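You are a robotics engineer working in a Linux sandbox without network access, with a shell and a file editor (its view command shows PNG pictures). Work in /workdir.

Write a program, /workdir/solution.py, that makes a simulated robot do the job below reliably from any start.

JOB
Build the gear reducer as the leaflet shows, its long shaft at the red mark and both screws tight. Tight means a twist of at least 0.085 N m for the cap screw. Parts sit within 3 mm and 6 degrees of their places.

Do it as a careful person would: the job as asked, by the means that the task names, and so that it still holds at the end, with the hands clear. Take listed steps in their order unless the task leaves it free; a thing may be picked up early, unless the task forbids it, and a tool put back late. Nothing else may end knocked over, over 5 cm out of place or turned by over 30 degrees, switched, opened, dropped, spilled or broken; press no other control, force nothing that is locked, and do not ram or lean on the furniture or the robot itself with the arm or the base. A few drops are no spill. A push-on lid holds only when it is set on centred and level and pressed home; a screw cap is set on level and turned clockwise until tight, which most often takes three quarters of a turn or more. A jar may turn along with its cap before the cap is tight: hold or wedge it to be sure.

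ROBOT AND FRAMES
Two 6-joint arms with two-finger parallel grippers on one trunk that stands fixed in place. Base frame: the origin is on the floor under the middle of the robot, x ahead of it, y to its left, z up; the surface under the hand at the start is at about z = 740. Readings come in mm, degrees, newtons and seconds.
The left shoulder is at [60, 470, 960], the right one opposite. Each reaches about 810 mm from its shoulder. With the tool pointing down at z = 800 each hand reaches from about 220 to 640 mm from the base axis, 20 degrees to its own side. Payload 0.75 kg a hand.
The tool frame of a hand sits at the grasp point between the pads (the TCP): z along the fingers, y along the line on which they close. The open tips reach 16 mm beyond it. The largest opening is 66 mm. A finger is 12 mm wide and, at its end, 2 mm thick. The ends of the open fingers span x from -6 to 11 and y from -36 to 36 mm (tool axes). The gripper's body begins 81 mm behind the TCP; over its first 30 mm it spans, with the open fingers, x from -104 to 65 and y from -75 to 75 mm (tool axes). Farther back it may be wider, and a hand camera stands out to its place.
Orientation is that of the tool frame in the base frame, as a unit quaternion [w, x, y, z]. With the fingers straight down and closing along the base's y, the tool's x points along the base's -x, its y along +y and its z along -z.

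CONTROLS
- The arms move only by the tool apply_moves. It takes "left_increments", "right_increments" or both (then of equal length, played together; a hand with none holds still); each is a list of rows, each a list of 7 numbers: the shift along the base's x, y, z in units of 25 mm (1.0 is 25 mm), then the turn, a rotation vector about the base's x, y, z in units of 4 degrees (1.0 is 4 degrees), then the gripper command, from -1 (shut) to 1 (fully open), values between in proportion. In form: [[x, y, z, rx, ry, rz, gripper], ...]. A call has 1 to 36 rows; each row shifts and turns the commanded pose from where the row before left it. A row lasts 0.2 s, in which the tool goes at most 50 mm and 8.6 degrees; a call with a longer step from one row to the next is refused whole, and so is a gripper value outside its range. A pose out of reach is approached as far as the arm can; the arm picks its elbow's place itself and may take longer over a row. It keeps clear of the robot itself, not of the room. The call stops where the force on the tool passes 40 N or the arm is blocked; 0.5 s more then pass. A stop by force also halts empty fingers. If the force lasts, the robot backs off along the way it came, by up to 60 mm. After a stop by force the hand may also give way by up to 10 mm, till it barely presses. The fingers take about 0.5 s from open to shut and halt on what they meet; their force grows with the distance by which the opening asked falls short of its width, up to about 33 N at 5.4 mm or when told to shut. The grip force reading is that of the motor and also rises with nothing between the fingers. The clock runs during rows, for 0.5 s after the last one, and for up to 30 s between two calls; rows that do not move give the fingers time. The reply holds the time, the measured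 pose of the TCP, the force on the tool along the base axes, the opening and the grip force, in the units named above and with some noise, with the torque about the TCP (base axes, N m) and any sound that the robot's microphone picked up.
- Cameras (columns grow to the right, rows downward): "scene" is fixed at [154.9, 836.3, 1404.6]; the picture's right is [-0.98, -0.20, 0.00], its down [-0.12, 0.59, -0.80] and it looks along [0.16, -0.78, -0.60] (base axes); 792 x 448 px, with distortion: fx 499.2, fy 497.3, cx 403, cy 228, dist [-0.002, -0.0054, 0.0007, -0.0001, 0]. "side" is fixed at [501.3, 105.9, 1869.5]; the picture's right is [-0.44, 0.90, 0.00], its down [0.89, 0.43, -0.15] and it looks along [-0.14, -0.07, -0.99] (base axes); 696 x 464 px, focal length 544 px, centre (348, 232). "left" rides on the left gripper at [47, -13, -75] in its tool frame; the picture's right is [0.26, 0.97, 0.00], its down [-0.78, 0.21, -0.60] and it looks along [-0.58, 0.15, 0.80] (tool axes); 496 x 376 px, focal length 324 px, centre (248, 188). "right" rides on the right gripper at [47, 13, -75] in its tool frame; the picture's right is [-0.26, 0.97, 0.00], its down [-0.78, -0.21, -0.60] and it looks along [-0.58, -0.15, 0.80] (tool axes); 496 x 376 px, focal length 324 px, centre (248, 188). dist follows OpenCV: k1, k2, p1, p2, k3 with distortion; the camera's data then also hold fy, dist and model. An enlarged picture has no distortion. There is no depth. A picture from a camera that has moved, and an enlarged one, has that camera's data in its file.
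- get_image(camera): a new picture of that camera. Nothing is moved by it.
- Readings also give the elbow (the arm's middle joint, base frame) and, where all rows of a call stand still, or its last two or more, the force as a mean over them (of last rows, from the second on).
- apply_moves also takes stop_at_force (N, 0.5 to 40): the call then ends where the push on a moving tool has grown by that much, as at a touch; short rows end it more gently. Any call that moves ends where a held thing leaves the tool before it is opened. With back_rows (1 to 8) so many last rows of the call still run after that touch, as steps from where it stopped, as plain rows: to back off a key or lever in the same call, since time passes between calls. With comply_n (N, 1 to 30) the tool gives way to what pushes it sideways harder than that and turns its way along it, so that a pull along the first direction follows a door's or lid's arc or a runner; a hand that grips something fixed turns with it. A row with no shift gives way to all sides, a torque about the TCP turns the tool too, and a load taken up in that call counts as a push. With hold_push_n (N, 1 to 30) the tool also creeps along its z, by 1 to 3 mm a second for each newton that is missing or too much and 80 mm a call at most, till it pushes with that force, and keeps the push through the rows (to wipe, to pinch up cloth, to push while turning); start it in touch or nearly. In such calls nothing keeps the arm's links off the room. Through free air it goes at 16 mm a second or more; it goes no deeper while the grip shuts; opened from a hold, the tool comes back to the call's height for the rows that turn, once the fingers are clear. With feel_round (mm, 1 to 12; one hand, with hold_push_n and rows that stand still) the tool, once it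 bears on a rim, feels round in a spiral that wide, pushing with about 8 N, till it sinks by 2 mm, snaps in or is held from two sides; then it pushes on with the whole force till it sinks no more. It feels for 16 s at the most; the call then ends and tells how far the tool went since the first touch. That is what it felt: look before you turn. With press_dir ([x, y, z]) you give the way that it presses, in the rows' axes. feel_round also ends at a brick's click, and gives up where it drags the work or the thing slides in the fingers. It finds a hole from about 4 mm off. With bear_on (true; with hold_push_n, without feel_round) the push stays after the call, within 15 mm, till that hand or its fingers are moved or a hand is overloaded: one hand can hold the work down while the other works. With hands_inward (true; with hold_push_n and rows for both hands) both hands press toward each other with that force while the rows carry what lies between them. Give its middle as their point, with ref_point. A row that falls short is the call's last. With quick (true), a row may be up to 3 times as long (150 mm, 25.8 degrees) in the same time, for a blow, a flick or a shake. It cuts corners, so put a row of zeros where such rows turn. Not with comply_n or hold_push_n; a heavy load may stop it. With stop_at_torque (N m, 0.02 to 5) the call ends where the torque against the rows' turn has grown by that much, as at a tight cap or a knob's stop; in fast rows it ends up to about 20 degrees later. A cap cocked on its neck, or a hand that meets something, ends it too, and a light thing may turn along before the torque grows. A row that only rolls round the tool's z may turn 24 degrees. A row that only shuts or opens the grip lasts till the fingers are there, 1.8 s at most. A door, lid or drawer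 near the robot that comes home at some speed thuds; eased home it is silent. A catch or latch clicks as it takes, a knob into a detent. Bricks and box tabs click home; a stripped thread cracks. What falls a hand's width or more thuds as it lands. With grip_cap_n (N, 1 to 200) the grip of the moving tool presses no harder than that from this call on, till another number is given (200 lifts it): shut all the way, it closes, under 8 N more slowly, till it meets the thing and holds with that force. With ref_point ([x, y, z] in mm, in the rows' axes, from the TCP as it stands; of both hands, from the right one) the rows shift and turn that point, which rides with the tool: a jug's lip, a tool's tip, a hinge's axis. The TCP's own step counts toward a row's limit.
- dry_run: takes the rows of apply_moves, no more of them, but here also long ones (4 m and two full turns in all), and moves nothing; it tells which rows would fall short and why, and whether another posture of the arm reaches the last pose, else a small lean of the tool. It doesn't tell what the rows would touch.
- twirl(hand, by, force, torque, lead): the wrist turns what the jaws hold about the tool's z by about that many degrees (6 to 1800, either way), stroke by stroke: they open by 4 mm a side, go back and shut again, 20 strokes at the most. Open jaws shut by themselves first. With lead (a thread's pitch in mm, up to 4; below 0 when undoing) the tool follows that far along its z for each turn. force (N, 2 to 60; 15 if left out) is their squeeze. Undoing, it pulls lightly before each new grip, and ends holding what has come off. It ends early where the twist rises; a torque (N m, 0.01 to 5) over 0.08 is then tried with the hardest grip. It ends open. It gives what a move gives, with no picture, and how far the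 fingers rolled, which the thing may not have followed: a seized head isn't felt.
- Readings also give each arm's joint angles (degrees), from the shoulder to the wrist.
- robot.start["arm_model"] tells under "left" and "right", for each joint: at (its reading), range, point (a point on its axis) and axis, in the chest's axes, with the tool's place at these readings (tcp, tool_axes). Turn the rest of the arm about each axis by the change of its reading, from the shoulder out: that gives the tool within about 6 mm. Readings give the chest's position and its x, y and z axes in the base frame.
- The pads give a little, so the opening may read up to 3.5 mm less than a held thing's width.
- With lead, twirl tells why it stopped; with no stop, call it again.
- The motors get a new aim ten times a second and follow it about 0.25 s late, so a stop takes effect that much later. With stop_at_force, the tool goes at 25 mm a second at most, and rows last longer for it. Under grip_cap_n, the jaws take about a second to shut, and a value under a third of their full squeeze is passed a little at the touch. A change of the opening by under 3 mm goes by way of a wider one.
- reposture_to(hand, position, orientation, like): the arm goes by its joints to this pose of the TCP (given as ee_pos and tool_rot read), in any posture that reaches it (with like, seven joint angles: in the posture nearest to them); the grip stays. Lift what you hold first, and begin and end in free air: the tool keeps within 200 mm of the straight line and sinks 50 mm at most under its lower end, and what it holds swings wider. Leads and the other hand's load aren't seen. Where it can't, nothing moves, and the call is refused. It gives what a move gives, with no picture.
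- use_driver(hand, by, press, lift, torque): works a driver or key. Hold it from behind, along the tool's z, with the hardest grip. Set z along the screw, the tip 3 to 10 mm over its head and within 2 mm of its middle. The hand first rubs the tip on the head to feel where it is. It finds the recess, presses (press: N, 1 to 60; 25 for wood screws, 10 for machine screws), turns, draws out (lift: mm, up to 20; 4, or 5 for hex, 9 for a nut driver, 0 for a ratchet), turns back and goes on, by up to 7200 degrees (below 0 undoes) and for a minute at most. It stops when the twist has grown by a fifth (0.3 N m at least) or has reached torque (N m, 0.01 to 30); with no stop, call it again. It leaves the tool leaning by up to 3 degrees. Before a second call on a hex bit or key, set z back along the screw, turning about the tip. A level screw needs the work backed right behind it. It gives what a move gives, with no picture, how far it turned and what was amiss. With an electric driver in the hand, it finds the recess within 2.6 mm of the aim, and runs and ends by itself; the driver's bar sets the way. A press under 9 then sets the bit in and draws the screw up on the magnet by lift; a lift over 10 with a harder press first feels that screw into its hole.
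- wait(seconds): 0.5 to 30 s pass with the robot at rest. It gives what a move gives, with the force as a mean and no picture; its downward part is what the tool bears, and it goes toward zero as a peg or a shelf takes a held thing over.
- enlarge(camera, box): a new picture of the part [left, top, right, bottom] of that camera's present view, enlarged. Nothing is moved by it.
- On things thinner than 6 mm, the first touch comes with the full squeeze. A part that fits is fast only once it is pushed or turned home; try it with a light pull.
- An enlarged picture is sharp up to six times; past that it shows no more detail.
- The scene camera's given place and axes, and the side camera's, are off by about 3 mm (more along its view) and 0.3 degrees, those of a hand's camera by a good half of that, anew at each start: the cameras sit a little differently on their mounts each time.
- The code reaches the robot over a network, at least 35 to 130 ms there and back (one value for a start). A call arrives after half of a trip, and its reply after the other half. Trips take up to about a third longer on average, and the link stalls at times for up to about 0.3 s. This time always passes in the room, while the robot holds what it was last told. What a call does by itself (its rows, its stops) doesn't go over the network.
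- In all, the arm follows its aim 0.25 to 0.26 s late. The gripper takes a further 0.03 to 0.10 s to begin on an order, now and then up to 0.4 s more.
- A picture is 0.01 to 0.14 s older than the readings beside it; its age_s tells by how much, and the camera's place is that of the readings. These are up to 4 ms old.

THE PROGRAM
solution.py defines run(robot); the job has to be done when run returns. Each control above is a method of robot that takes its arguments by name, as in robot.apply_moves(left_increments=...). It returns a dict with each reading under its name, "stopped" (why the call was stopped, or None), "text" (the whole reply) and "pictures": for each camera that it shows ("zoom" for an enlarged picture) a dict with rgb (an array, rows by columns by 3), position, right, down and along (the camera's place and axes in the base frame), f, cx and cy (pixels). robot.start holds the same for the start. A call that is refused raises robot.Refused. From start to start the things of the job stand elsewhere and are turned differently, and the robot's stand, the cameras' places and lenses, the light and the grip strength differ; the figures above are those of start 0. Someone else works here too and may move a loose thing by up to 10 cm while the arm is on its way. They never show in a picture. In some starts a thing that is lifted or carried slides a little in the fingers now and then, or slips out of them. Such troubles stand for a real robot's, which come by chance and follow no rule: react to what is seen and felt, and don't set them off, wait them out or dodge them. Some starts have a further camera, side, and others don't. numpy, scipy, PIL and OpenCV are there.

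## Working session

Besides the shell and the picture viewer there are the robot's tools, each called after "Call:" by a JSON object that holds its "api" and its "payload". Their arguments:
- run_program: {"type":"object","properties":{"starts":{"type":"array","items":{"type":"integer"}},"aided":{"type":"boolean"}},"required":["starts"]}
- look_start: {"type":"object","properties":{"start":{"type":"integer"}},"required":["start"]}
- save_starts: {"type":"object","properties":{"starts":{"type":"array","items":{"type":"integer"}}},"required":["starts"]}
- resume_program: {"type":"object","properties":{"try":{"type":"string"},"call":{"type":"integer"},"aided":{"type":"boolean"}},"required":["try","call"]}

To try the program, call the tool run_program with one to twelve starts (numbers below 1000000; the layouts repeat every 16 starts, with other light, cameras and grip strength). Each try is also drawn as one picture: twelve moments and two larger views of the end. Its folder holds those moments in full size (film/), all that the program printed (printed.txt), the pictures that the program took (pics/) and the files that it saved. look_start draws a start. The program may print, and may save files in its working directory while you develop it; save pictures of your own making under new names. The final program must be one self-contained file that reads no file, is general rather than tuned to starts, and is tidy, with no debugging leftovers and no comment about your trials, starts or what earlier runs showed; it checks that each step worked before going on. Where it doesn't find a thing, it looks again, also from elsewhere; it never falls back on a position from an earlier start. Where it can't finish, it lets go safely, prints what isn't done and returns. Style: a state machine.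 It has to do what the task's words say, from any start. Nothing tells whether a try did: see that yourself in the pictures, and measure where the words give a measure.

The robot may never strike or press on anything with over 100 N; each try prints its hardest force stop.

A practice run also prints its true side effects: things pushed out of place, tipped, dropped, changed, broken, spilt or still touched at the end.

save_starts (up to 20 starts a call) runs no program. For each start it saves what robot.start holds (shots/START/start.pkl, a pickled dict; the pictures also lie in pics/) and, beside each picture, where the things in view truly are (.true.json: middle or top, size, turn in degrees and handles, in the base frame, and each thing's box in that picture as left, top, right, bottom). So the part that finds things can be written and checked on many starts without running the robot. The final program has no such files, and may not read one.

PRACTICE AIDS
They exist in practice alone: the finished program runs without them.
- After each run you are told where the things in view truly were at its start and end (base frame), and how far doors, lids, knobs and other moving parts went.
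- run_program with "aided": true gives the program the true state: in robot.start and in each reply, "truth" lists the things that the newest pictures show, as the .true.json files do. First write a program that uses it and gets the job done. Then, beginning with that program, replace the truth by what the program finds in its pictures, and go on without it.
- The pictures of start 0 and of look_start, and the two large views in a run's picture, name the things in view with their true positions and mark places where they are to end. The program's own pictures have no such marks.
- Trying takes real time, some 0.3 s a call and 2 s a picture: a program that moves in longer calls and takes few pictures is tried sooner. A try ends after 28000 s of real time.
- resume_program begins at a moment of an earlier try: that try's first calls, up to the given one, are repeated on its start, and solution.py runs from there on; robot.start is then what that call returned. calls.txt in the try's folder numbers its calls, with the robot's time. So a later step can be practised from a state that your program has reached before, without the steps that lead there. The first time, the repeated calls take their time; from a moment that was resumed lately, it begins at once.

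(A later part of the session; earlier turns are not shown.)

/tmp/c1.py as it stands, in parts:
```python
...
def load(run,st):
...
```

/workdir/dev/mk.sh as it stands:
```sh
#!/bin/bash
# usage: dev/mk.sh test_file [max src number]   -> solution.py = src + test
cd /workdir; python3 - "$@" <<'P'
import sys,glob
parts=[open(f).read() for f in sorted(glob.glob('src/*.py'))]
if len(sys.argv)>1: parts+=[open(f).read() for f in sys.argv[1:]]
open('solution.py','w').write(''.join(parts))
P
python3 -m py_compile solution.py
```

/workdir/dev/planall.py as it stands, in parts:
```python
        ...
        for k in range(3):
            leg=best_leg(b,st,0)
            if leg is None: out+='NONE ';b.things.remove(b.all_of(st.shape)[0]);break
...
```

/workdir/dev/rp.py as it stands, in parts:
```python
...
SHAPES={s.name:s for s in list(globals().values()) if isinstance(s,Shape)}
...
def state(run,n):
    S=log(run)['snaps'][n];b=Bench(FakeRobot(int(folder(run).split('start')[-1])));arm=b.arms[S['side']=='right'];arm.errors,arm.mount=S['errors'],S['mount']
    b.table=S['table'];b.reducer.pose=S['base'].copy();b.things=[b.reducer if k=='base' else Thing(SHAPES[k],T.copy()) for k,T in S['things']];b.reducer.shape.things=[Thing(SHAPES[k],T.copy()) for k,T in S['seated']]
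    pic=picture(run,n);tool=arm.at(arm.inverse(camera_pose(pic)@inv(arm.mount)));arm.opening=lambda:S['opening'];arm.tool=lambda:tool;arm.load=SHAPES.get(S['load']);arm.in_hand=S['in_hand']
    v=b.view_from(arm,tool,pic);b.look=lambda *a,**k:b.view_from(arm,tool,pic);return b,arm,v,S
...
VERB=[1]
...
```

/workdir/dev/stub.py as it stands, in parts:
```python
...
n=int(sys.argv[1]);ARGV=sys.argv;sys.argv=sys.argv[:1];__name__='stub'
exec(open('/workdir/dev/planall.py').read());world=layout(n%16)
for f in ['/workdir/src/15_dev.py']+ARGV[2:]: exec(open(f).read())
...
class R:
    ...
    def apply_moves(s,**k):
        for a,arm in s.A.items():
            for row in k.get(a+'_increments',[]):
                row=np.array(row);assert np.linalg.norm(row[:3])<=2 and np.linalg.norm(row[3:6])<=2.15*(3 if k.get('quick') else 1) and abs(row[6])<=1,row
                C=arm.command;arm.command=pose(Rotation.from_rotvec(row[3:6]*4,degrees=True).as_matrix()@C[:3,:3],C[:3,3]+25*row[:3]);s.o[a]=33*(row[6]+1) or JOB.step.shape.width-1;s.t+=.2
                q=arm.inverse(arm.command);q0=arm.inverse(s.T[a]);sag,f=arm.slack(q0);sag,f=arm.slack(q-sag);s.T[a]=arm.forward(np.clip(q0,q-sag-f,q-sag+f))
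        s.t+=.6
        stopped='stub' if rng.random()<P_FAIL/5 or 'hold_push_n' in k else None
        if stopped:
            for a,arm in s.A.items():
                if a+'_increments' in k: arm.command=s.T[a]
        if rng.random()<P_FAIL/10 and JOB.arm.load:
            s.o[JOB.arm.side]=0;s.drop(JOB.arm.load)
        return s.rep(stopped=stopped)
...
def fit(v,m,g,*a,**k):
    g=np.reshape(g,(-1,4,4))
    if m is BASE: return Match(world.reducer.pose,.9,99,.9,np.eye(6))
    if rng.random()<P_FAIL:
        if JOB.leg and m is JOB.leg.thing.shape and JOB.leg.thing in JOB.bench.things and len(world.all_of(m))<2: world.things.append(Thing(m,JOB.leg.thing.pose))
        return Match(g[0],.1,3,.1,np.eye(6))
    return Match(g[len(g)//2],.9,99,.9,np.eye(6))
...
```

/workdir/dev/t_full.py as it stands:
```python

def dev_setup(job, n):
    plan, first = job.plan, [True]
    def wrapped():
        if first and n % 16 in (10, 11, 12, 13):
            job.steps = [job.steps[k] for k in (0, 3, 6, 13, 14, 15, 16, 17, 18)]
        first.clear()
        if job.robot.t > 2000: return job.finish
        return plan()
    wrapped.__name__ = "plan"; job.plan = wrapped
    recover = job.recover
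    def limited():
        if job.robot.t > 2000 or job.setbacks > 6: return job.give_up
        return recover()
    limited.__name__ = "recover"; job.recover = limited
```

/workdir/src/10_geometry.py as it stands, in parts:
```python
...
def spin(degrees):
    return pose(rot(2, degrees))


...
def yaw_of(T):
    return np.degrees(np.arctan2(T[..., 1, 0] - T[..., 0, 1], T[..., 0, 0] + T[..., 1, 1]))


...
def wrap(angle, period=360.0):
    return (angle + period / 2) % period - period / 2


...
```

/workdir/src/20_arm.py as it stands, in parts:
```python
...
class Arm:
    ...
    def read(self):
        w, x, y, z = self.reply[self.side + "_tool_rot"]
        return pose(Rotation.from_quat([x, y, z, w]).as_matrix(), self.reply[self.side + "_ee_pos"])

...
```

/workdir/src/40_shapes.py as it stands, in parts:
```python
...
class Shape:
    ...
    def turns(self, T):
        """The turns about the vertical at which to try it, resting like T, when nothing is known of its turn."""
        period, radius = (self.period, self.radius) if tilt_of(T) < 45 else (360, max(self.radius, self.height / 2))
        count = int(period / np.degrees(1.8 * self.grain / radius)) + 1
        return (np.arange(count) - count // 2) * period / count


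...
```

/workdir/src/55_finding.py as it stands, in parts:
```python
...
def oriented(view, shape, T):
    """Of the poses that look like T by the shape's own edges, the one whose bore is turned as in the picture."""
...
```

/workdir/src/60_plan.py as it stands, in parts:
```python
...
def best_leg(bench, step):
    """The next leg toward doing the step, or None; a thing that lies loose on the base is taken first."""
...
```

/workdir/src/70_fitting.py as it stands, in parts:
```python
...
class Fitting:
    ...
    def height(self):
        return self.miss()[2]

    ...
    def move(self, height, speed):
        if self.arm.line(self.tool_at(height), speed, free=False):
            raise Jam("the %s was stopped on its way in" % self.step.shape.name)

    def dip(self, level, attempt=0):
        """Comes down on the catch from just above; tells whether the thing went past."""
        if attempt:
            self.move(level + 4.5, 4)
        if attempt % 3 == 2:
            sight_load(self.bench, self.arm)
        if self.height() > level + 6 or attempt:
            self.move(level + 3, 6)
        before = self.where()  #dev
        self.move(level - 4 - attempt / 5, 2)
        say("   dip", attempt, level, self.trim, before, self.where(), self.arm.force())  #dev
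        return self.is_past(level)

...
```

```bash
cd /workdir; python3 - <<'E'
def sub(f,a,b,n=1):
    s=open(f).read(); assert s.count(a)>=1,(f,a); assert n==0 or s.count(a)==n,(f,a,s.count(a)); open(f,'w').write(s.replace(a,b))
sub('src/70_fitting.py','''            if attempt:
                self.move(level + 3, 4)
            self.P = meshing''','''            if self.height() < level + 2:
                self.move(level + 3, 4)
            self.P = meshing''')
sub('dev/planall.py','best_leg(b,st,0)','best_leg(b,st)')
sub('dev/stub.py'," or 'hold_push_n' in k else None"," else None")
E
cat > /tmp/g2.py <<'E'
exec(open('/workdir/dev/rp.py').read())
VERB[0]=0
for run,n,name,T,yaw in pickle.load(open('/tmp/gears.pkl','rb')):
    b,arm,v,S=state(run,n);sh=SHAPES[name];t0=time.time()
    m=fit(v,sh.bore,T@spin(sh.bore.turns(T)),(0.1,0.1,90,1,1,0.1),1,pivot=22)
    print(run,name[0],'q%.2f'%m.quality,'hex %.1f'%wrap(yaw_of(m.pose)-yaw-90,60),'teeth %.1f'%wrap(yaw_of(T)-yaw,sh.period),'-> %.1f'%wrap(yaw_of(oriented(v,sh,T))-yaw-90,60),end=' | ')
E
export OMP_NUM_THREADS=1; python3 /tmp/g2.py; echo; (python3 dev/stub.py 0 & FAIL=0.1 python3 dev/stub.py 3 & wait) 2>&1 | tail -20
```

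```text
128 l q1.00 hex -0.9 teeth -0.8 -> -0.8 | 128 s q1.00 hex -0.5 teeth -0.5 -> -0.5 | 129 l q1.00 hex 0.1 teeth 0.3 -> 0.3 | 129 s q1.00 hex 0.2 teeth 0.1 -> 0.1 | 130 l q1.00 hex 0.4 teeth 0.4 -> 0.4 | 130 s q1.00 hex 0.5 teeth 0.5 -> 0.5 | 131 l q1.00 hex -0.1 teeth -0.2 -> -0.2 | 131 s q1.00 hex -0.9 teeth -0.9 -> -0.9 | 132 l q1.00 hex 1.4 teeth 1.3 -> 1.3 | 132 s q1.00 hex 0.9 teeth 0.9 -> 0.9 | 133 l q1.00 hex 0.5 teeth 0.5 -> 0.5 | 133 s q1.00 hex 0.5 teeth 0.5 -> 0.5 | 135 s q1.00 hex -0.0 teeth -0.0 -> -0.0 | 135 l q1.00 hex 0.0 teeth 0.2 -> 0.2 | 137 s q0.00 hex -6.9 teeth -0.9 -> 23.1 | 137 l q1.00 hex 0.4 teeth 0.3 -> 0.3 | 138 l q1.00 hex -0.2 teeth -0.2 -> -0.2 | 138 s q1.00 hex 0.2 teeth 0.1 -> 0.1 | 139 l q1.00 hex -0.2 teeth -0.3 -> -0.3 | 139 s q1.00 hex -0.2 teeth -0.3 -> -0.3 | 140 l q1.00 hex -0.4 teeth -0.3 -> -0.3 | 140 s q1.00 hex 0.3 teeth 0.3 -> 0.3 | 141 l q1.00 hex -0.2 teeth -0.2 -> -0.2 | 141 s q0.54 hex 2.2 teeth -0.1 -> -18.1 | 
The reducer is built and both screws are tight.
sim 1015.8000000000804 calls 637 cpu 53.45083236694336
Giving up: the large gear slipped from the fingers
Not done: seating a large gear, +60 mm along the base and 6 more
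sim 1595.4000000001442 calls 1132 cpu 92.0154378414154
```

```bash
cd /workdir; sed -i 's/2000/2400/g' dev/t_full.py; dev/mk.sh dev/t_full.py
```

```text
(no output)
```

Call:
{"api": "run_program", "payload": {"starts": [144,145,146,147,148,149,151,153,154,155,156,157], "aided": true}}

```text
start 144: the program ran to its end; ended at 1797 s after 951 calls; force stops 0; side effects: none; picture: runs/022_start144/film.png
truly, at the start (base frame, mm): reducer base middle [397.0, 48.0, 786.0], turned -92.0 degrees; flanged housing middle [269.0, 377.0, 751.0], turned 168.0 degrees; ball bearing middle [337.0, 408.0, 746.0], turned -133.0 degrees; long shaft middle [476.0, 334.0, 795.0], turned -95.0 degrees; flanged housing middle [241.0, 300.0, 750.0], turned 171.0 degrees; ball bearing middle [492.0, 135.0, 746.0], turned -131.0 degrees; short shaft middle [470.0, 275.0, 786.0], turned -95.0 degrees; flanged housing middle [331.0, 263.0, 751.0], turned 75.0 degrees; ball bearing middle [486.0, 191.0, 746.0], turned 55.0 degrees; stepped shaft middle [481.0, 394.0, 786.0], turned -95.0 degrees; small gear middle [280.0, -126.0, 751.0], turned -110.0 degrees; large gear middle [266.0, -237.0, 751.0], turned 5.0 degrees; small gear middle [424.0, -252.0, 751.0], turned -36.0 degrees; large gear middle [327.0, -361.0, 751.0], turned 73.0 degrees; bridge bar middle [280.0, 49.0, 757.0], turned -97.0 degrees; hand wheel middle [535.0, -365.0, 751.0], turned 106.0 degrees
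truly, at the end (base frame, mm): reducer base middle [397.0, 48.0, 786.0], turned -92.0 degrees; flanged housing middle [395.0, -12.0, 765.0], turned -2.0 degrees; long shaft middle [399.0, 108.0, 813.0], turned -103.0 degrees; flanged housing middle [397.0, 48.0, 764.0], turned 178.0 degrees; ball bearing middle [396.0, -12.0, 774.0], turned -125.0 degrees; short shaft middle [398.0, 48.0, 804.0], turned -147.0 degrees; flanged housing middle [399.0, 108.0, 765.0], turned -2.0 degrees; ball bearing middle [399.0, 107.0, 774.0], turned 35.0 degrees; stepped shaft middle [396.0, -12.0, 804.0], turned -139.0 degrees; small gear middle [399.0, 108.0, 794.0], turned -46.0 degrees; large gear middle [398.0, 48.0, 794.0], turned 90.0 degrees; small gear middle [398.0, 48.0, 816.0], turned 33.0 degrees; large gear middle [396.0, -12.0, 816.0], turned 102.0 degrees; bridge bar middle [397.0, 48.0, 837.0], turned -92.0 degrees; hand wheel middle [399.0, 108.0, 859.0], turned -162.0 degrees; cap screw middle [401.0, 166.0, 827.0], turned -76.0 degrees
The reducer is built and both screws are tight.

start 145: the program ran to its end; ended at 2559 s after 1478 calls; force stops 0; side effects: none; picture: runs/022_start145/film.png
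truly, at the start (base frame, mm): reducer base middle [565.0, 29.0, 786.0], turned 90.0 degrees; flanged housing middle [441.0, 368.0, 751.0], turned -48.0 degrees; ball bearing middle [367.0, 218.0, 746.0], turned -102.0 degrees; long shaft middle [620.0, 324.0, 795.0], turned -96.0 degrees; flanged housing middle [347.0, 442.0, 750.0], turned 46.0 degrees; ball bearing middle [549.0, 501.0, 746.0], turned -101.0 degrees; short shaft middle [613.0, 264.0, 786.0], turned -96.0 degrees; flanged housing middle [478.0, 226.0, 751.0], turned -88.0 degrees; ball bearing middle [588.0, 399.0, 754.0], turned 70.0 degrees; stepped shaft middle [626.0, 383.0, 786.0], turned -96.0 degrees; small gear middle [514.0, -163.0, 751.0], turned -58.0 degrees; large gear middle [363.0, -219.0, 751.0], turned 3.0 degrees; small gear middle [473.0, -261.0, 751.0], turned 31.0 degrees; large gear middle [433.0, -388.0, 751.0], turned -115.0 degrees; bridge bar middle [393.0, -26.0, 757.0], turned -93.0 degrees; hand wheel middle [650.0, -474.0, 751.0], turned 131.0 degrees
truly, at the end (base frame, mm): reducer base middle [563.0, 15.0, 786.0], turned 87.0 degrees; flanged housing middle [565.0, 75.0, 765.0], turned 177.0 degrees; ball bearing middle [560.0, -44.0, 774.0], turned -100.0 degrees; long shaft middle [559.0, -44.0, 813.0], turned -170.0 degrees; flanged housing middle [562.0, 16.0, 764.0], turned -2.0 degrees; short shaft middle [562.0, 16.0, 804.0], turned -123.0 degrees; flanged housing middle [559.0, -44.0, 765.0], turned 177.0 degrees; ball bearing middle [565.0, 76.0, 774.0], turned 129.0 degrees; stepped shaft middle [564.0, 76.0, 804.0], turned -130.0 degrees; small gear middle [559.0, -44.0, 794.0], turned -111.0 degrees; large gear middle [562.0, 16.0, 794.0],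 turned 57.0 degrees; small gear middle [562.0, 16.0, 816.0], turned 60.0 degrees; large gear middle [564.0, 75.0, 816.0], turned 52.0 degrees; bridge bar middle [562.0, 16.0, 837.0], turned -93.0 degrees; hand wheel middle [650.0, -474.0, 751.0], turned 131.0 degrees; cap screw middle [568.0, 133.0, 827.0], turned -14.0 degrees
Not done: seating a hand wheel, -60 mm along the base and 0 more

start 146: the program ran to its end; ended at 936 s after 563 calls; force stops 0; side effects: none; picture: runs/022_start146/film.png
truly, at the start (base frame, mm): reducer base middle [443.0, 34.0, 786.0], turned -95.0 degrees; flanged housing middle [369.0, 520.0, 751.0], turned -1.0 degrees; ball bearing middle [352.0, 424.0, 746.0], turned 176.0 degrees; long shaft middle [488.0, 293.0, 795.0], turned -87.0 degrees; flanged housing middle [281.0, 414.0, 750.0], turned -116.0 degrees; ball bearing middle [641.0, 301.0, 746.0], turned -18.0 degrees; short shaft middle [492.0, 233.0, 786.0], turned -87.0 degrees; flanged housing middle [329.0, 294.0, 751.0], turned 179.0 degrees; ball bearing middle [546.0, 125.0, 746.0], turned 62.0 degrees; stepped shaft middle [485.0, 353.0, 786.0], turned -87.0 degrees; small gear middle [407.0, -207.0, 751.0], turned 103.0 degrees; large gear middle [304.0, -212.0, 751.0], turned -80.0 degrees; small gear middle [420.0, -287.0, 751.0], turned -126.0 degrees; large gear middle [327.0, -475.0, 751.0], turned -87.0 degrees; bridge bar middle [318.0, 112.0, 757.0], turned -96.0 degrees; hand wheel middle [258.0, -357.0, 751.0], turned -121.0 degrees
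truly, at the end (base frame, mm): reducer base middle [443.0, 34.0, 786.0], turned -95.0 degrees; flanged housing middle [437.0, -26.0, 765.0], turned -5.0 degrees; ball bearing middle [449.0, 94.0, 774.0], turned 136.0 degrees; long shaft middle [449.0, 94.0, 813.0], turned -135.0 degrees; flanged housing middle [443.0, 34.0, 764.0], turned -5.0 degrees; ball bearing middle [438.0, -26.0, 774.0], turned -54.0 degrees; short shaft middle [444.0, 33.0, 804.0], turned -86.0 degrees; flanged housing middle [449.0, 94.0, 765.0], turned 175.0 degrees; ball bearing middle [444.0, 33.0, 774.0], turned 57.0 degrees; stepped shaft middle [438.0, -26.0, 804.0], turned -144.0 degrees; small gear middle [449.0, 95.0, 794.0], turned 164.0 degrees; large gear middle [332.0, -198.0, 751.0], turned -100.0 degrees; small gear middle [420.0, -287.0, 751.0], turned -126.0 degrees; large gear middle [327.0, -475.0, 751.0], turned -87.0 degrees; bridge bar middle [318.0, 112.0, 757.0], turned -96.0 degrees; hand wheel middle [258.0, -357.0, 751.0], turned -121.0 degrees
Giving up: the base isn't where it was
Not done: seating a large gear, +0 mm along the base and 8 more

start 147: the program ran to its end; ended at 1158 s after 656 calls; force stops 0; side effects: none; picture: runs/022_start147/film.png
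truly, at the start (base frame, mm): reducer base middle [522.0, -6.0, 786.0], turned -104.0 degrees; flanged housing middle [333.0, 271.0, 751.0], turned 170.0 degrees; ball bearing middle [392.0, 208.0, 746.0], turned -99.0 degrees; long shaft middle [548.0, 247.0, 795.0], turned -90.0 degrees; flanged housing middle [494.0, 412.0, 750.0], turned 77.0 degrees; ball bearing middle [297.0, 383.0, 746.0], turned -24.0 degrees; short shaft middle [547.0, 187.0, 786.0], turned -90.0 degrees; flanged housing middle [355.0, 129.0, 751.0], turned -80.0 degrees; ball bearing middle [416.0, 285.0, 746.0], turned 105.0 degrees; stepped shaft middle [548.0, 307.0, 786.0], turned -90.0 degrees; small gear middle [435.0, -223.0, 751.0], turned -123.0 degrees; large gear middle [313.0, -284.0, 751.0], turned 8.0 degrees; small gear middle [439.0, -327.0, 751.0], turned -150.0 degrees; large gear middle [343.0, -436.0, 751.0], turned 82.0 degrees; bridge bar middle [345.0, -87.0, 757.0], turned -86.0 degrees; hand wheel middle [508.0, -438.0, 751.0], turned 77.0 degrees
truly, at the end (base frame, mm): reducer base middle [522.0, -6.0, 786.0], turned -104.0 degrees; flanged housing middle [507.0, -64.0, 765.0], turned 166.0 degrees; ball bearing middle [537.0, 52.0, 774.0], turned -45.0 degrees; long shaft middle [536.0, 52.0, 813.0], turned -133.0 degrees; flanged housing middle [522.0, -5.0, 764.0], turned -14.0 degrees; ball bearing middle [507.0, -64.0, 774.0], turned -52.0 degrees; short shaft middle [521.0, -5.0, 804.0], turned -142.0 degrees; flanged housing middle [537.0, 52.0, 765.0], turned -14.0 degrees; ball bearing middle [521.0, -5.0, 774.0], turned 140.0 degrees; stepped shaft middle [507.0, -64.0, 804.0], turned -167.0 degrees; small gear middle [536.0, 52.0, 794.0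], turned -70.0 degrees; large gear middle [473.0, -221.0, 751.0], turned 110.0 degrees; small gear middle [439.0, -327.0, 751.0], turned -150.0 degrees; large gear middle [343.0, -436.0, 751.0], turned 82.0 degrees; bridge bar middle [345.0, -87.0, 757.0], turned -86.0 degrees; hand wheel middle [508.0, -438.0, 751.0], turned 77.0 degrees
Giving up: the base isn't where it was
Not done: seating a large gear, +0 mm along the base and 8 more

start 148: the program ran to its end; ended at 1607 s after 857 calls; force stops 0; side effects: none; picture: runs/022_start148/film.png
truly, at the start (base frame, mm): reducer base middle [556.0, 66.0, 786.0], turned -70.0 degrees; flanged housing middle [368.0, 412.0, 751.0], turned 166.0 degrees; ball bearing middle [436.0, 90.0, 746.0], turned 0.0 degrees; long shaft middle [575.0, 350.0, 795.0], turned -90.0 degrees; flanged housing middle [667.0, 464.0, 750.0], turned 14.0 degrees; ball bearing middle [706.0, 220.0, 746.0], turned 84.0 degrees; short shaft middle [575.0, 290.0, 786.0], turned -90.0 degrees; flanged housing middle [413.0, 271.0, 751.0], turned -12.0 degrees; ball bearing middle [413.0, 350.0, 746.0], turned 165.0 degrees; stepped shaft middle [575.0, 410.0, 786.0], turned -90.0 degrees; small gear middle [506.0, -167.0, 751.0], turned -41.0 degrees; large gear middle [391.0, -185.0, 751.0], turned -77.0 degrees; small gear middle [455.0, -291.0, 751.0], turned -77.0 degrees; large gear middle [429.0, -394.0, 751.0], turned -54.0 degrees; bridge bar middle [375.0, 56.0, 757.0], turned -96.0 degrees; hand wheel middle [552.0, -328.0, 751.0], turned -153.0 degrees
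truly, at the end (base frame, mm): reducer base middle [556.0, 66.0, 786.0], turned -70.0 degrees; flanged housing middle [575.0, 10.0, 765.0], turned -160.0 degrees; ball bearing middle [535.0, 123.0, 774.0], turned -1.0 degrees; long shaft middle [535.0, 124.0, 813.0], turned -120.0 degrees; flanged housing middle [556.0, 67.0, 764.0], turned 20.0 degrees; ball bearing middle [575.0, 10.0, 774.0], turned 88.0 degrees; short shaft middle [556.0, 67.0, 804.0], turned -140.0 degrees; flanged housing middle [536.0, 123.0, 765.0], turned 20.0 degrees; ball bearing middle [556.0, 67.0, 774.0], turned 53.0 degrees; stepped shaft middle [575.0, 10.0, 804.0], turned -59.0 degrees; small gear middle [506.0, -167.0, 751.0], turned -41.0 degrees; large gear middle [401.0, 265.0, 751.0], turned 9.0 degrees; small gear middle [535.0, 124.0, 794.0], turned -57.0 degrees; large gear middle [429.0, -394.0, 751.0], turned -54.0 degrees; bridge bar middle [375.0, 56.0, 757.0], turned -96.0 degrees; hand wheel middle [552.0, -328.0, 751.0], turned -153.0 degrees
Giving up: the base isn't where it was
Not done: seating a large gear, +0 mm along the base and 8 more

start 149: the program ran to its end; ended at 1104 s after 577 calls; force stops 0; side effects: none; picture: runs/022_start149/film.png
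truly, at the start (base frame, mm): reducer base middle [530.0, 35.0, 786.0], turned -75.0 degrees; flanged housing middle [357.0, 308.0, 751.0], turned 108.0 degrees; ball bearing middle [321.0, 77.0, 746.0], turned -121.0 degrees; long shaft middle [571.0, 291.0, 795.0], turned -87.0 degrees; flanged housing middle [457.0, 483.0, 750.0], turned -110.0 degrees; ball bearing middle [375.0, 430.0, 746.0], turned -164.0 degrees; short shaft middle [574.0, 231.0, 786.0], turned -87.0 degrees; flanged housing middle [383.0, 189.0, 751.0], turned -173.0 degrees; ball bearing middle [632.0, 318.0, 746.0], turned 17.0 degrees; stepped shaft middle [568.0, 351.0, 786.0], turned -87.0 degrees; small gear middle [505.0, -204.0, 751.0], turned -80.0 degrees; large gear middle [373.0, -221.0, 751.0], turned -50.0 degrees; small gear middle [504.0, -305.0, 751.0], turned -43.0 degrees; large gear middle [495.0, -507.0, 751.0], turned -58.0 degrees; bridge bar middle [397.0, 2.0, 757.0], turned -87.0 degrees; hand wheel middle [340.0, -327.0, 751.0], turned -91.0 degrees
truly, at the end (base frame, mm): reducer base middle [530.0, 35.0, 786.0], turned -75.0 degrees; flanged housing middle [375.0, 274.0, 751.0], turned 10.0 degrees; ball bearing middle [321.0, 77.0, 746.0], turned -121.0 degrees; long shaft middle [571.0, 291.0, 795.0], turned -87.0 degrees; flanged housing middle [529.0, 35.0, 764.0], turned -165.0 degrees; ball bearing middle [375.0, 430.0, 746.0], turned -164.0 degrees; short shaft middle [574.0, 231.0, 786.0], turned -87.0 degrees; flanged housing middle [514.0, 94.0, 765.0], turned -165.0 degrees; ball bearing middle [632.0, 318.0, 746.0], turned 17.0 degrees; stepped shaft middle [568.0, 351.0, 786.0], turned -87.0 degrees; small gear middle [505.0, -204.0,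 751.0], turned -80.0 degrees; large gear middle [373.0, -221.0, 751.0], turned -50.0 degrees; small gear middle [504.0, -305.0, 751.0], turned -43.0 degrees; large gear middle [495.0, -507.0, 751.0], turned -58.0 degrees; bridge bar middle [397.0, 2.0, 757.0], turned -87.0 degrees; hand wheel middle [340.0, -327.0, 751.0], turned -91.0 degrees
Giving up: the blue housing hangs 5 mm above its place
Not done: seating a blue housing, +60 mm along the base and 16 more

start 151: the program ran to its end; ended at 1904 s after 910 calls; force stops 0; side effects: none; picture: runs/022_start151/film.png
truly, at the start (base frame, mm): reducer base middle [507.0, -132.0, 786.0], turned 90.0 degrees; flanged housing middle [267.0, 112.0, 751.0], turned 13.0 degrees; ball bearing middle [520.0, 127.0, 746.0], turned -33.0 degrees; long shaft middle [435.0, 177.0, 795.0], turned -84.0 degrees; flanged housing middle [420.0, 364.0, 750.0], turned -14.0 degrees; ball bearing middle [580.0, 65.0, 746.0], turned 87.0 degrees; short shaft middle [441.0, 117.0, 786.0], turned -84.0 degrees; flanged housing middle [239.0, 33.0, 751.0], turned -161.0 degrees; ball bearing middle [422.0, -9.0, 746.0], turned 74.0 degrees; stepped shaft middle [428.0, 236.0, 786.0], turned -84.0 degrees; small gear middle [441.0, -321.0, 751.0], turned -81.0 degrees; large gear middle [263.0, -368.0, 751.0], turned -144.0 degrees; small gear middle [370.0, -407.0, 751.0], turned -61.0 degrees; large gear middle [292.0, -540.0, 751.0], turned -99.0 degrees; bridge bar middle [327.0, -132.0, 757.0], turned -84.0 degrees; hand wheel middle [560.0, -388.0, 751.0], turned -27.0 degrees
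truly, at the end (base frame, mm): reducer base middle [507.0, -132.0, 786.0], turned 90.0 degrees; flanged housing middle [508.0, -71.0, 765.0], turned 0.0 degrees; ball bearing middle [508.0, -132.0, 774.0], turned -93.0 degrees; long shaft middle [508.0, -193.0, 813.0], turned -119.0 degrees; flanged housing middle [507.0, -132.0, 764.0], turned 0.0 degrees; ball bearing middle [508.0, -71.0, 774.0], turned 38.0 degrees; short shaft middle [380.0, 74.0, 752.0], turned -26.0 degrees; flanged housing middle [508.0, -192.0, 765.0], turned -180.0 degrees; ball bearing middle [508.0, -192.0, 774.0], turned 34.0 degrees; stepped shaft middle [426.0, 239.0, 786.0], turned -84.0 degrees; small gear middle [441.0, -321.0, 751.0], turned -81.0 degrees; large gear middle [263.0, -368.0, 751.0], turned -144.0 degrees; small gear middle [370.0, -407.0, 751.0], turned -61.0 degrees; large gear middle [292.0, -540.0, 751.0], turned -99.0 degrees; bridge bar middle [327.0, -132.0, 757.0], turned -84.0 degrees; hand wheel middle [560.0, -388.0, 751.0], turned -27.0 degrees
Giving up: not found: short shaft
Not done: seating a short shaft, +0 mm along the base and 11 more

start 153: the program ran to its end; ended at 1514 s after 863 calls; force stops 0; side effects: none; picture: runs/022_start153/film.png
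truly, at the start (base frame, mm): reducer base middle [459.0, -141.0, 786.0], turned 59.0 degrees; flanged housing middle [303.0, 105.0, 751.0], turned -139.0 degrees; ball bearing middle [272.0, 307.0, 746.0], turned 7.0 degrees; long shaft middle [498.0, 131.0, 795.0], turned -83.0 degrees; flanged housing middle [259.0, 198.0, 750.0], turned 1.0 degrees; ball bearing middle [570.0, 146.0, 746.0], turned -159.0 degrees; short shaft middle [506.0, 71.0, 786.0], turned -83.0 degrees; flanged housing middle [268.0, 11.0, 751.0], turned -15.0 degrees; ball bearing middle [410.0, 299.0, 746.0], turned -70.0 degrees; stepped shaft middle [490.0, 190.0, 786.0], turned -83.0 degrees; small gear middle [406.0, -365.0, 751.0], turned -57.0 degrees; large gear middle [277.0, -370.0, 751.0], turned -66.0 degrees; small gear middle [368.0, -468.0, 751.0], turned -102.0 degrees; large gear middle [261.0, -565.0, 751.0], turned -58.0 degrees; bridge bar middle [258.0, -169.0, 757.0], turned -95.0 degrees; hand wheel middle [445.0, -510.0, 751.0], turned -162.0 degrees
truly, at the end (base frame, mm): reducer base middle [459.0, -141.0, 786.0], turned 59.0 degrees; flanged housing middle [489.0, -90.0, 765.0], turned 149.0 degrees; ball bearing middle [459.0, -141.0, 774.0], turned -50.0 degrees; long shaft middle [427.0, -193.0, 813.0], turned -95.0 degrees; flanged housing middle [459.0, -141.0, 764.0], turned -32.0 degrees; ball bearing middle [489.0, -90.0, 779.0], turned 132.0 degrees; short shaft middle [459.0, -141.0, 804.0], turned -118.0 degrees; flanged housing middle [427.0, -192.0, 765.0], turned -31.0 degrees; ball bearing middle [427.0, -193.0, 774.0], turned -132.0 degrees; stepped shaft middle [537.0, -50.0, 763.0], turned -41.0 degrees; small gear middle [427.0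, -193.0, 794.0], turned -32.0 degrees; large gear middle [459.0, -141.0, 794.0], turned -55.0 degrees; small gear middle [459.0, -141.0, 816.0], turned -55.0 degrees; large gear middle [488.0, -71.0, 794.0], turned -122.0 degrees; bridge bar middle [258.0, -169.0, 757.0], turned -95.0 degrees; hand wheel middle [445.0, -510.0, 751.0], turned -162.0 degrees
Giving up: not found: large gear
Not done: seating a large gear, +60 mm along the base and 6 more

start 154: the program ran to its end; ended at 1125 s after 597 calls; force stops 0; side effects: none; picture: runs/022_start154/film.png
truly, at the start (base frame, mm): reducer base middle [436.0, 84.0, 786.0], turned -82.0 degrees; flanged housing middle [286.0, 361.0, 751.0], turned -14.0 degrees; ball bearing middle [326.0, 266.0, 746.0], turned -75.0 degrees; long shaft middle [475.0, 350.0, 795.0], turned -90.0 degrees; flanged housing middle [563.0, 437.0, 750.0], turned 20.0 degrees; ball bearing middle [259.0, 520.0, 746.0], turned 65.0 degrees; short shaft middle [475.0, 290.0, 786.0], turned -90.0 degrees; flanged housing middle [253.0, 249.0, 751.0], turned -155.0 degrees; ball bearing middle [546.0, 156.0, 746.0], turned 109.0 degrees; stepped shaft middle [475.0, 410.0, 786.0], turned -90.0 degrees; small gear middle [405.0, -101.0, 751.0], turned -62.0 degrees; large gear middle [302.0, -176.0, 751.0], turned 169.0 degrees; small gear middle [445.0, -261.0, 751.0], turned -92.0 degrees; large gear middle [295.0, -295.0, 751.0], turned -16.0 degrees; bridge bar middle [248.0, 41.0, 757.0], turned -87.0 degrees; hand wheel middle [365.0, -438.0, 751.0], turned 134.0 degrees
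truly, at the end (base frame, mm): reducer base middle [433.0, 84.0, 786.0], turned -81.0 degrees; flanged housing middle [286.0, 361.0, 751.0], turned -14.0 degrees; ball bearing middle [423.0, 143.0, 774.0], turned -57.0 degrees; long shaft middle [423.0, 143.0, 813.0], turned -136.0 degrees; flanged housing middle [563.0, 437.0, 750.0], turned 20.0 degrees; ball bearing middle [259.0, 520.0, 746.0], turned 65.0 degrees; short shaft middle [474.0, 290.0, 786.0], turned -90.0 degrees; flanged housing middle [423.0, 144.0, 765.0], turned -171.0 degrees; ball bearing middle [546.0, 156.0, 746.0], turned 109.0 degrees; stepped shaft middle [474.0, 410.0, 786.0], turned -90.0 degrees; small gear middle [405.0, -101.0, 751.0], turned -62.0 degrees; large gear middle [302.0, -176.0, 751.0], turned 169.0 degrees; small gear middle [445.0, -261.0, 751.0], turned -92.0 degrees; large gear middle [295.0, -295.0, 751.0], turned -16.0 degrees; bridge bar middle [432.0, 84.0, 837.0], turned -81.0 degrees; hand wheel middle [423.0, 143.0, 859.0], turned -137.0 degrees
The reducer is built and both screws are tight.

start 155: the program ran to its end; ended at 880 s after 469 calls; force stops 0; side effects: none; picture: runs/022_start155/film.png
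truly, at the start (base frame, mm): reducer base middle [416.0, -136.0, 786.0], turned -90.0 degrees; flanged housing middle [499.0, 330.0, 751.0], turned -18.0 degrees; ball bearing middle [523.0, 49.0, 746.0], turned 12.0 degrees; long shaft middle [412.0, 139.0, 795.0], turned -110.0 degrees; flanged housing middle [245.0, 182.0, 750.0], turned -24.0 degrees; ball bearing middle [529.0, -15.0, 746.0], turned -60.0 degrees; short shaft middle [391.0, 83.0, 786.0], turned -110.0 degrees; flanged housing middle [588.0, 190.0, 751.0], turned 47.0 degrees; ball bearing middle [221.0, 44.0, 746.0], turned 177.0 degrees; stepped shaft middle [432.0, 196.0, 786.0], turned -110.0 degrees; small gear middle [482.0, -339.0, 751.0], turned -46.0 degrees; large gear middle [261.0, -369.0, 751.0], turned -178.0 degrees; small gear middle [410.0, -435.0, 751.0], turned 24.0 degrees; large gear middle [316.0, -517.0, 751.0], turned 76.0 degrees; bridge bar middle [272.0, -148.0, 757.0], turned -103.0 degrees; hand wheel middle [469.0, -600.0, 751.0], turned -124.0 degrees
truly, at the end (base frame, mm): reducer base middle [409.0, -139.0, 786.0], turned -89.0 degrees; flanged housing middle [408.0, -79.0, 765.0], turned -179.0 degrees; ball bearing middle [523.0, 49.0, 746.0], turned 12.0 degrees; long shaft middle [408.0, -79.0, 813.0], turned -141.0 degrees; flanged housing middle [245.0, 182.0, 750.0], turned -24.0 degrees; ball bearing middle [529.0, -15.0, 746.0], turned -60.0 degrees; short shaft middle [390.0, 84.0, 786.0], turned -110.0 degrees; flanged housing middle [588.0, 190.0, 751.0], turned 47.0 degrees; ball bearing middle [408.0, -79.0, 774.0], turned 49.0 degrees; stepped shaft middle [430.0, 197.0, 786.0], turned -110.0 degrees; small gear middle [482.0, -339.0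, 751.0], turned -46.0 degrees; large gear middle [261.0, -369.0, 751.0], turned -178.0 degrees; small gear middle [410.0, -435.0, 751.0], turned 24.0 degrees; large gear middle [316.0, -517.0, 751.0], turned 76.0 degrees; bridge bar middle [409.0, -139.0, 837.0], turned -89.0 degrees; hand wheel middle [408.0, -79.0, 859.0], turned -19.0 degrees
The reducer is built and both screws are tight.

start 156: the program ran to its end; ended at 1225 s after 669 calls; force stops 0; side effects: none; picture: runs/022_start156/film.png
truly, at the start (base frame, mm): reducer base middle [454.0, -19.0, 786.0], turned 74.0 degrees; flanged housing middle [328.0, 262.0, 751.0], turned -147.0 degrees; ball bearing middle [474.0, 393.0, 746.0], turned -74.0 degrees; long shaft middle [475.0, 250.0, 795.0], turned -90.0 degrees; flanged housing middle [583.0, 283.0, 750.0], turned -57.0 degrees; ball bearing middle [311.0, 350.0, 746.0], turned -34.0 degrees; short shaft middle [475.0, 190.0, 786.0], turned -90.0 degrees; flanged housing middle [298.0, 154.0, 751.0], turned -126.0 degrees; ball bearing middle [253.0, 275.0, 746.0], turned 21.0 degrees; stepped shaft middle [475.0, 310.0, 786.0], turned -90.0 degrees; small gear middle [432.0, -221.0, 751.0], turned -99.0 degrees; large gear middle [299.0, -258.0, 751.0], turned -107.0 degrees; small gear middle [412.0, -329.0, 751.0], turned -55.0 degrees; large gear middle [252.0, -422.0, 751.0], turned -171.0 degrees; bridge bar middle [291.0, -56.0, 757.0], turned -96.0 degrees; hand wheel middle [360.0, -485.0, 751.0], turned 17.0 degrees
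truly, at the end (base frame, mm): reducer base middle [454.0, -21.0, 786.0], turned 74.0 degrees; flanged housing middle [438.0, -78.0, 765.0], turned 164.0 degrees; ball bearing middle [438.0, -78.0, 774.0], turned -137.0 degrees; long shaft middle [438.0, -78.0, 813.0], turned -164.0 degrees; flanged housing middle [583.0, 283.0, 750.0], turned -57.0 degrees; ball bearing middle [311.0, 350.0, 746.0], turned -34.0 degrees; short shaft middle [473.0, 191.0, 786.0], turned -90.0 degrees; flanged housing middle [298.0, 149.0, 751.0], turned -129.0 degrees; ball bearing middle [253.0, 275.0, 746.0], turned 21.0 degrees; stepped shaft middle [473.0, 311.0, 786.0], turned -90.0 degrees; small gear middle [432.0, -221.0, 751.0], turned -99.0 degrees; large gear middle [299.0, -258.0, 751.0], turned -107.0 degrees; small gear middle [412.0, -329.0, 751.0], turned -55.0 degrees; large gear middle [252.0, -422.0, 751.0], turned -171.0 degrees; bridge bar middle [454.0, -21.0, 837.0], turned -106.0 degrees; hand wheel middle [438.0, -78.0, 859.0], turned 75.0 degrees
The reducer is built and both screws are tight.

start 157: the program ran to its end; ended at 937 s after 501 calls; force stops 0; side effects: none; picture: runs/022_start157/film.png
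truly, at the start (base frame, mm): reducer base middle [404.0, 64.0, 786.0], turned -94.0 degrees; flanged housing middle [291.0, 258.0, 751.0], turned -107.0 degrees; ball bearing middle [384.0, 498.0, 746.0], turned 82.0 degrees; long shaft middle [435.0, 341.0, 795.0], turned -92.0 degrees; flanged housing middle [539.0, 420.0, 750.0], turned 55.0 degrees; ball bearing middle [393.0, 547.0, 746.0], turned 180.0 degrees; short shaft middle [433.0, 281.0, 786.0], turned -92.0 degrees; flanged housing middle [543.0, 208.0, 751.0], turned -173.0 degrees; ball bearing middle [544.0, 108.0, 746.0], turned -57.0 degrees; stepped shaft middle [437.0, 400.0, 786.0], turned -92.0 degrees; small gear middle [415.0, -147.0, 751.0], turned -109.0 degrees; large gear middle [280.0, -195.0, 751.0], turned 43.0 degrees; small gear middle [395.0, -221.0, 751.0], turned -75.0 degrees; large gear middle [380.0, -369.0, 751.0], turned -21.0 degrees; bridge bar middle [272.0, 17.0, 757.0], turned -77.0 degrees; hand wheel middle [560.0, 20.0, 751.0], turned -158.0 degrees
truly, at the end (base frame, mm): reducer base middle [397.0, 63.0, 786.0], turned -95.0 degrees; flanged housing middle [291.0, 258.0, 751.0], turned -107.0 degrees; ball bearing middle [384.0, 498.0, 746.0], turned 82.0 degrees; long shaft middle [402.0, 123.0, 813.0], turned -174.0 degrees; flanged housing middle [539.0, 420.0, 750.0], turned 55.0 degrees; ball bearing middle [402.0, 123.0, 774.0], turned 123.0 degrees; short shaft middle [432.0, 280.0, 786.0], turned -92.0 degrees; flanged housing middle [402.0, 123.0, 765.0], turned 175.0 degrees; ball bearing middle [544.0, 108.0, 746.0], turned -57.0 degrees; stepped shaft middle [437.0, 400.0, 786.0], turned -92.0 degrees; small gear middle [415.0, -147.0, 751.0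], turned -109.0 degrees; large gear middle [280.0, -195.0, 751.0], turned 43.0 degrees; small gear middle [395.0, -221.0, 751.0], turned -75.0 degrees; large gear middle [380.0, -369.0, 751.0], turned -21.0 degrees; bridge bar middle [397.0, 63.0, 837.0], turned -95.0 degrees; hand wheel middle [402.0, 123.0, 859.0], turned -174.0 degrees
The reducer is built and both screws are tight.
```

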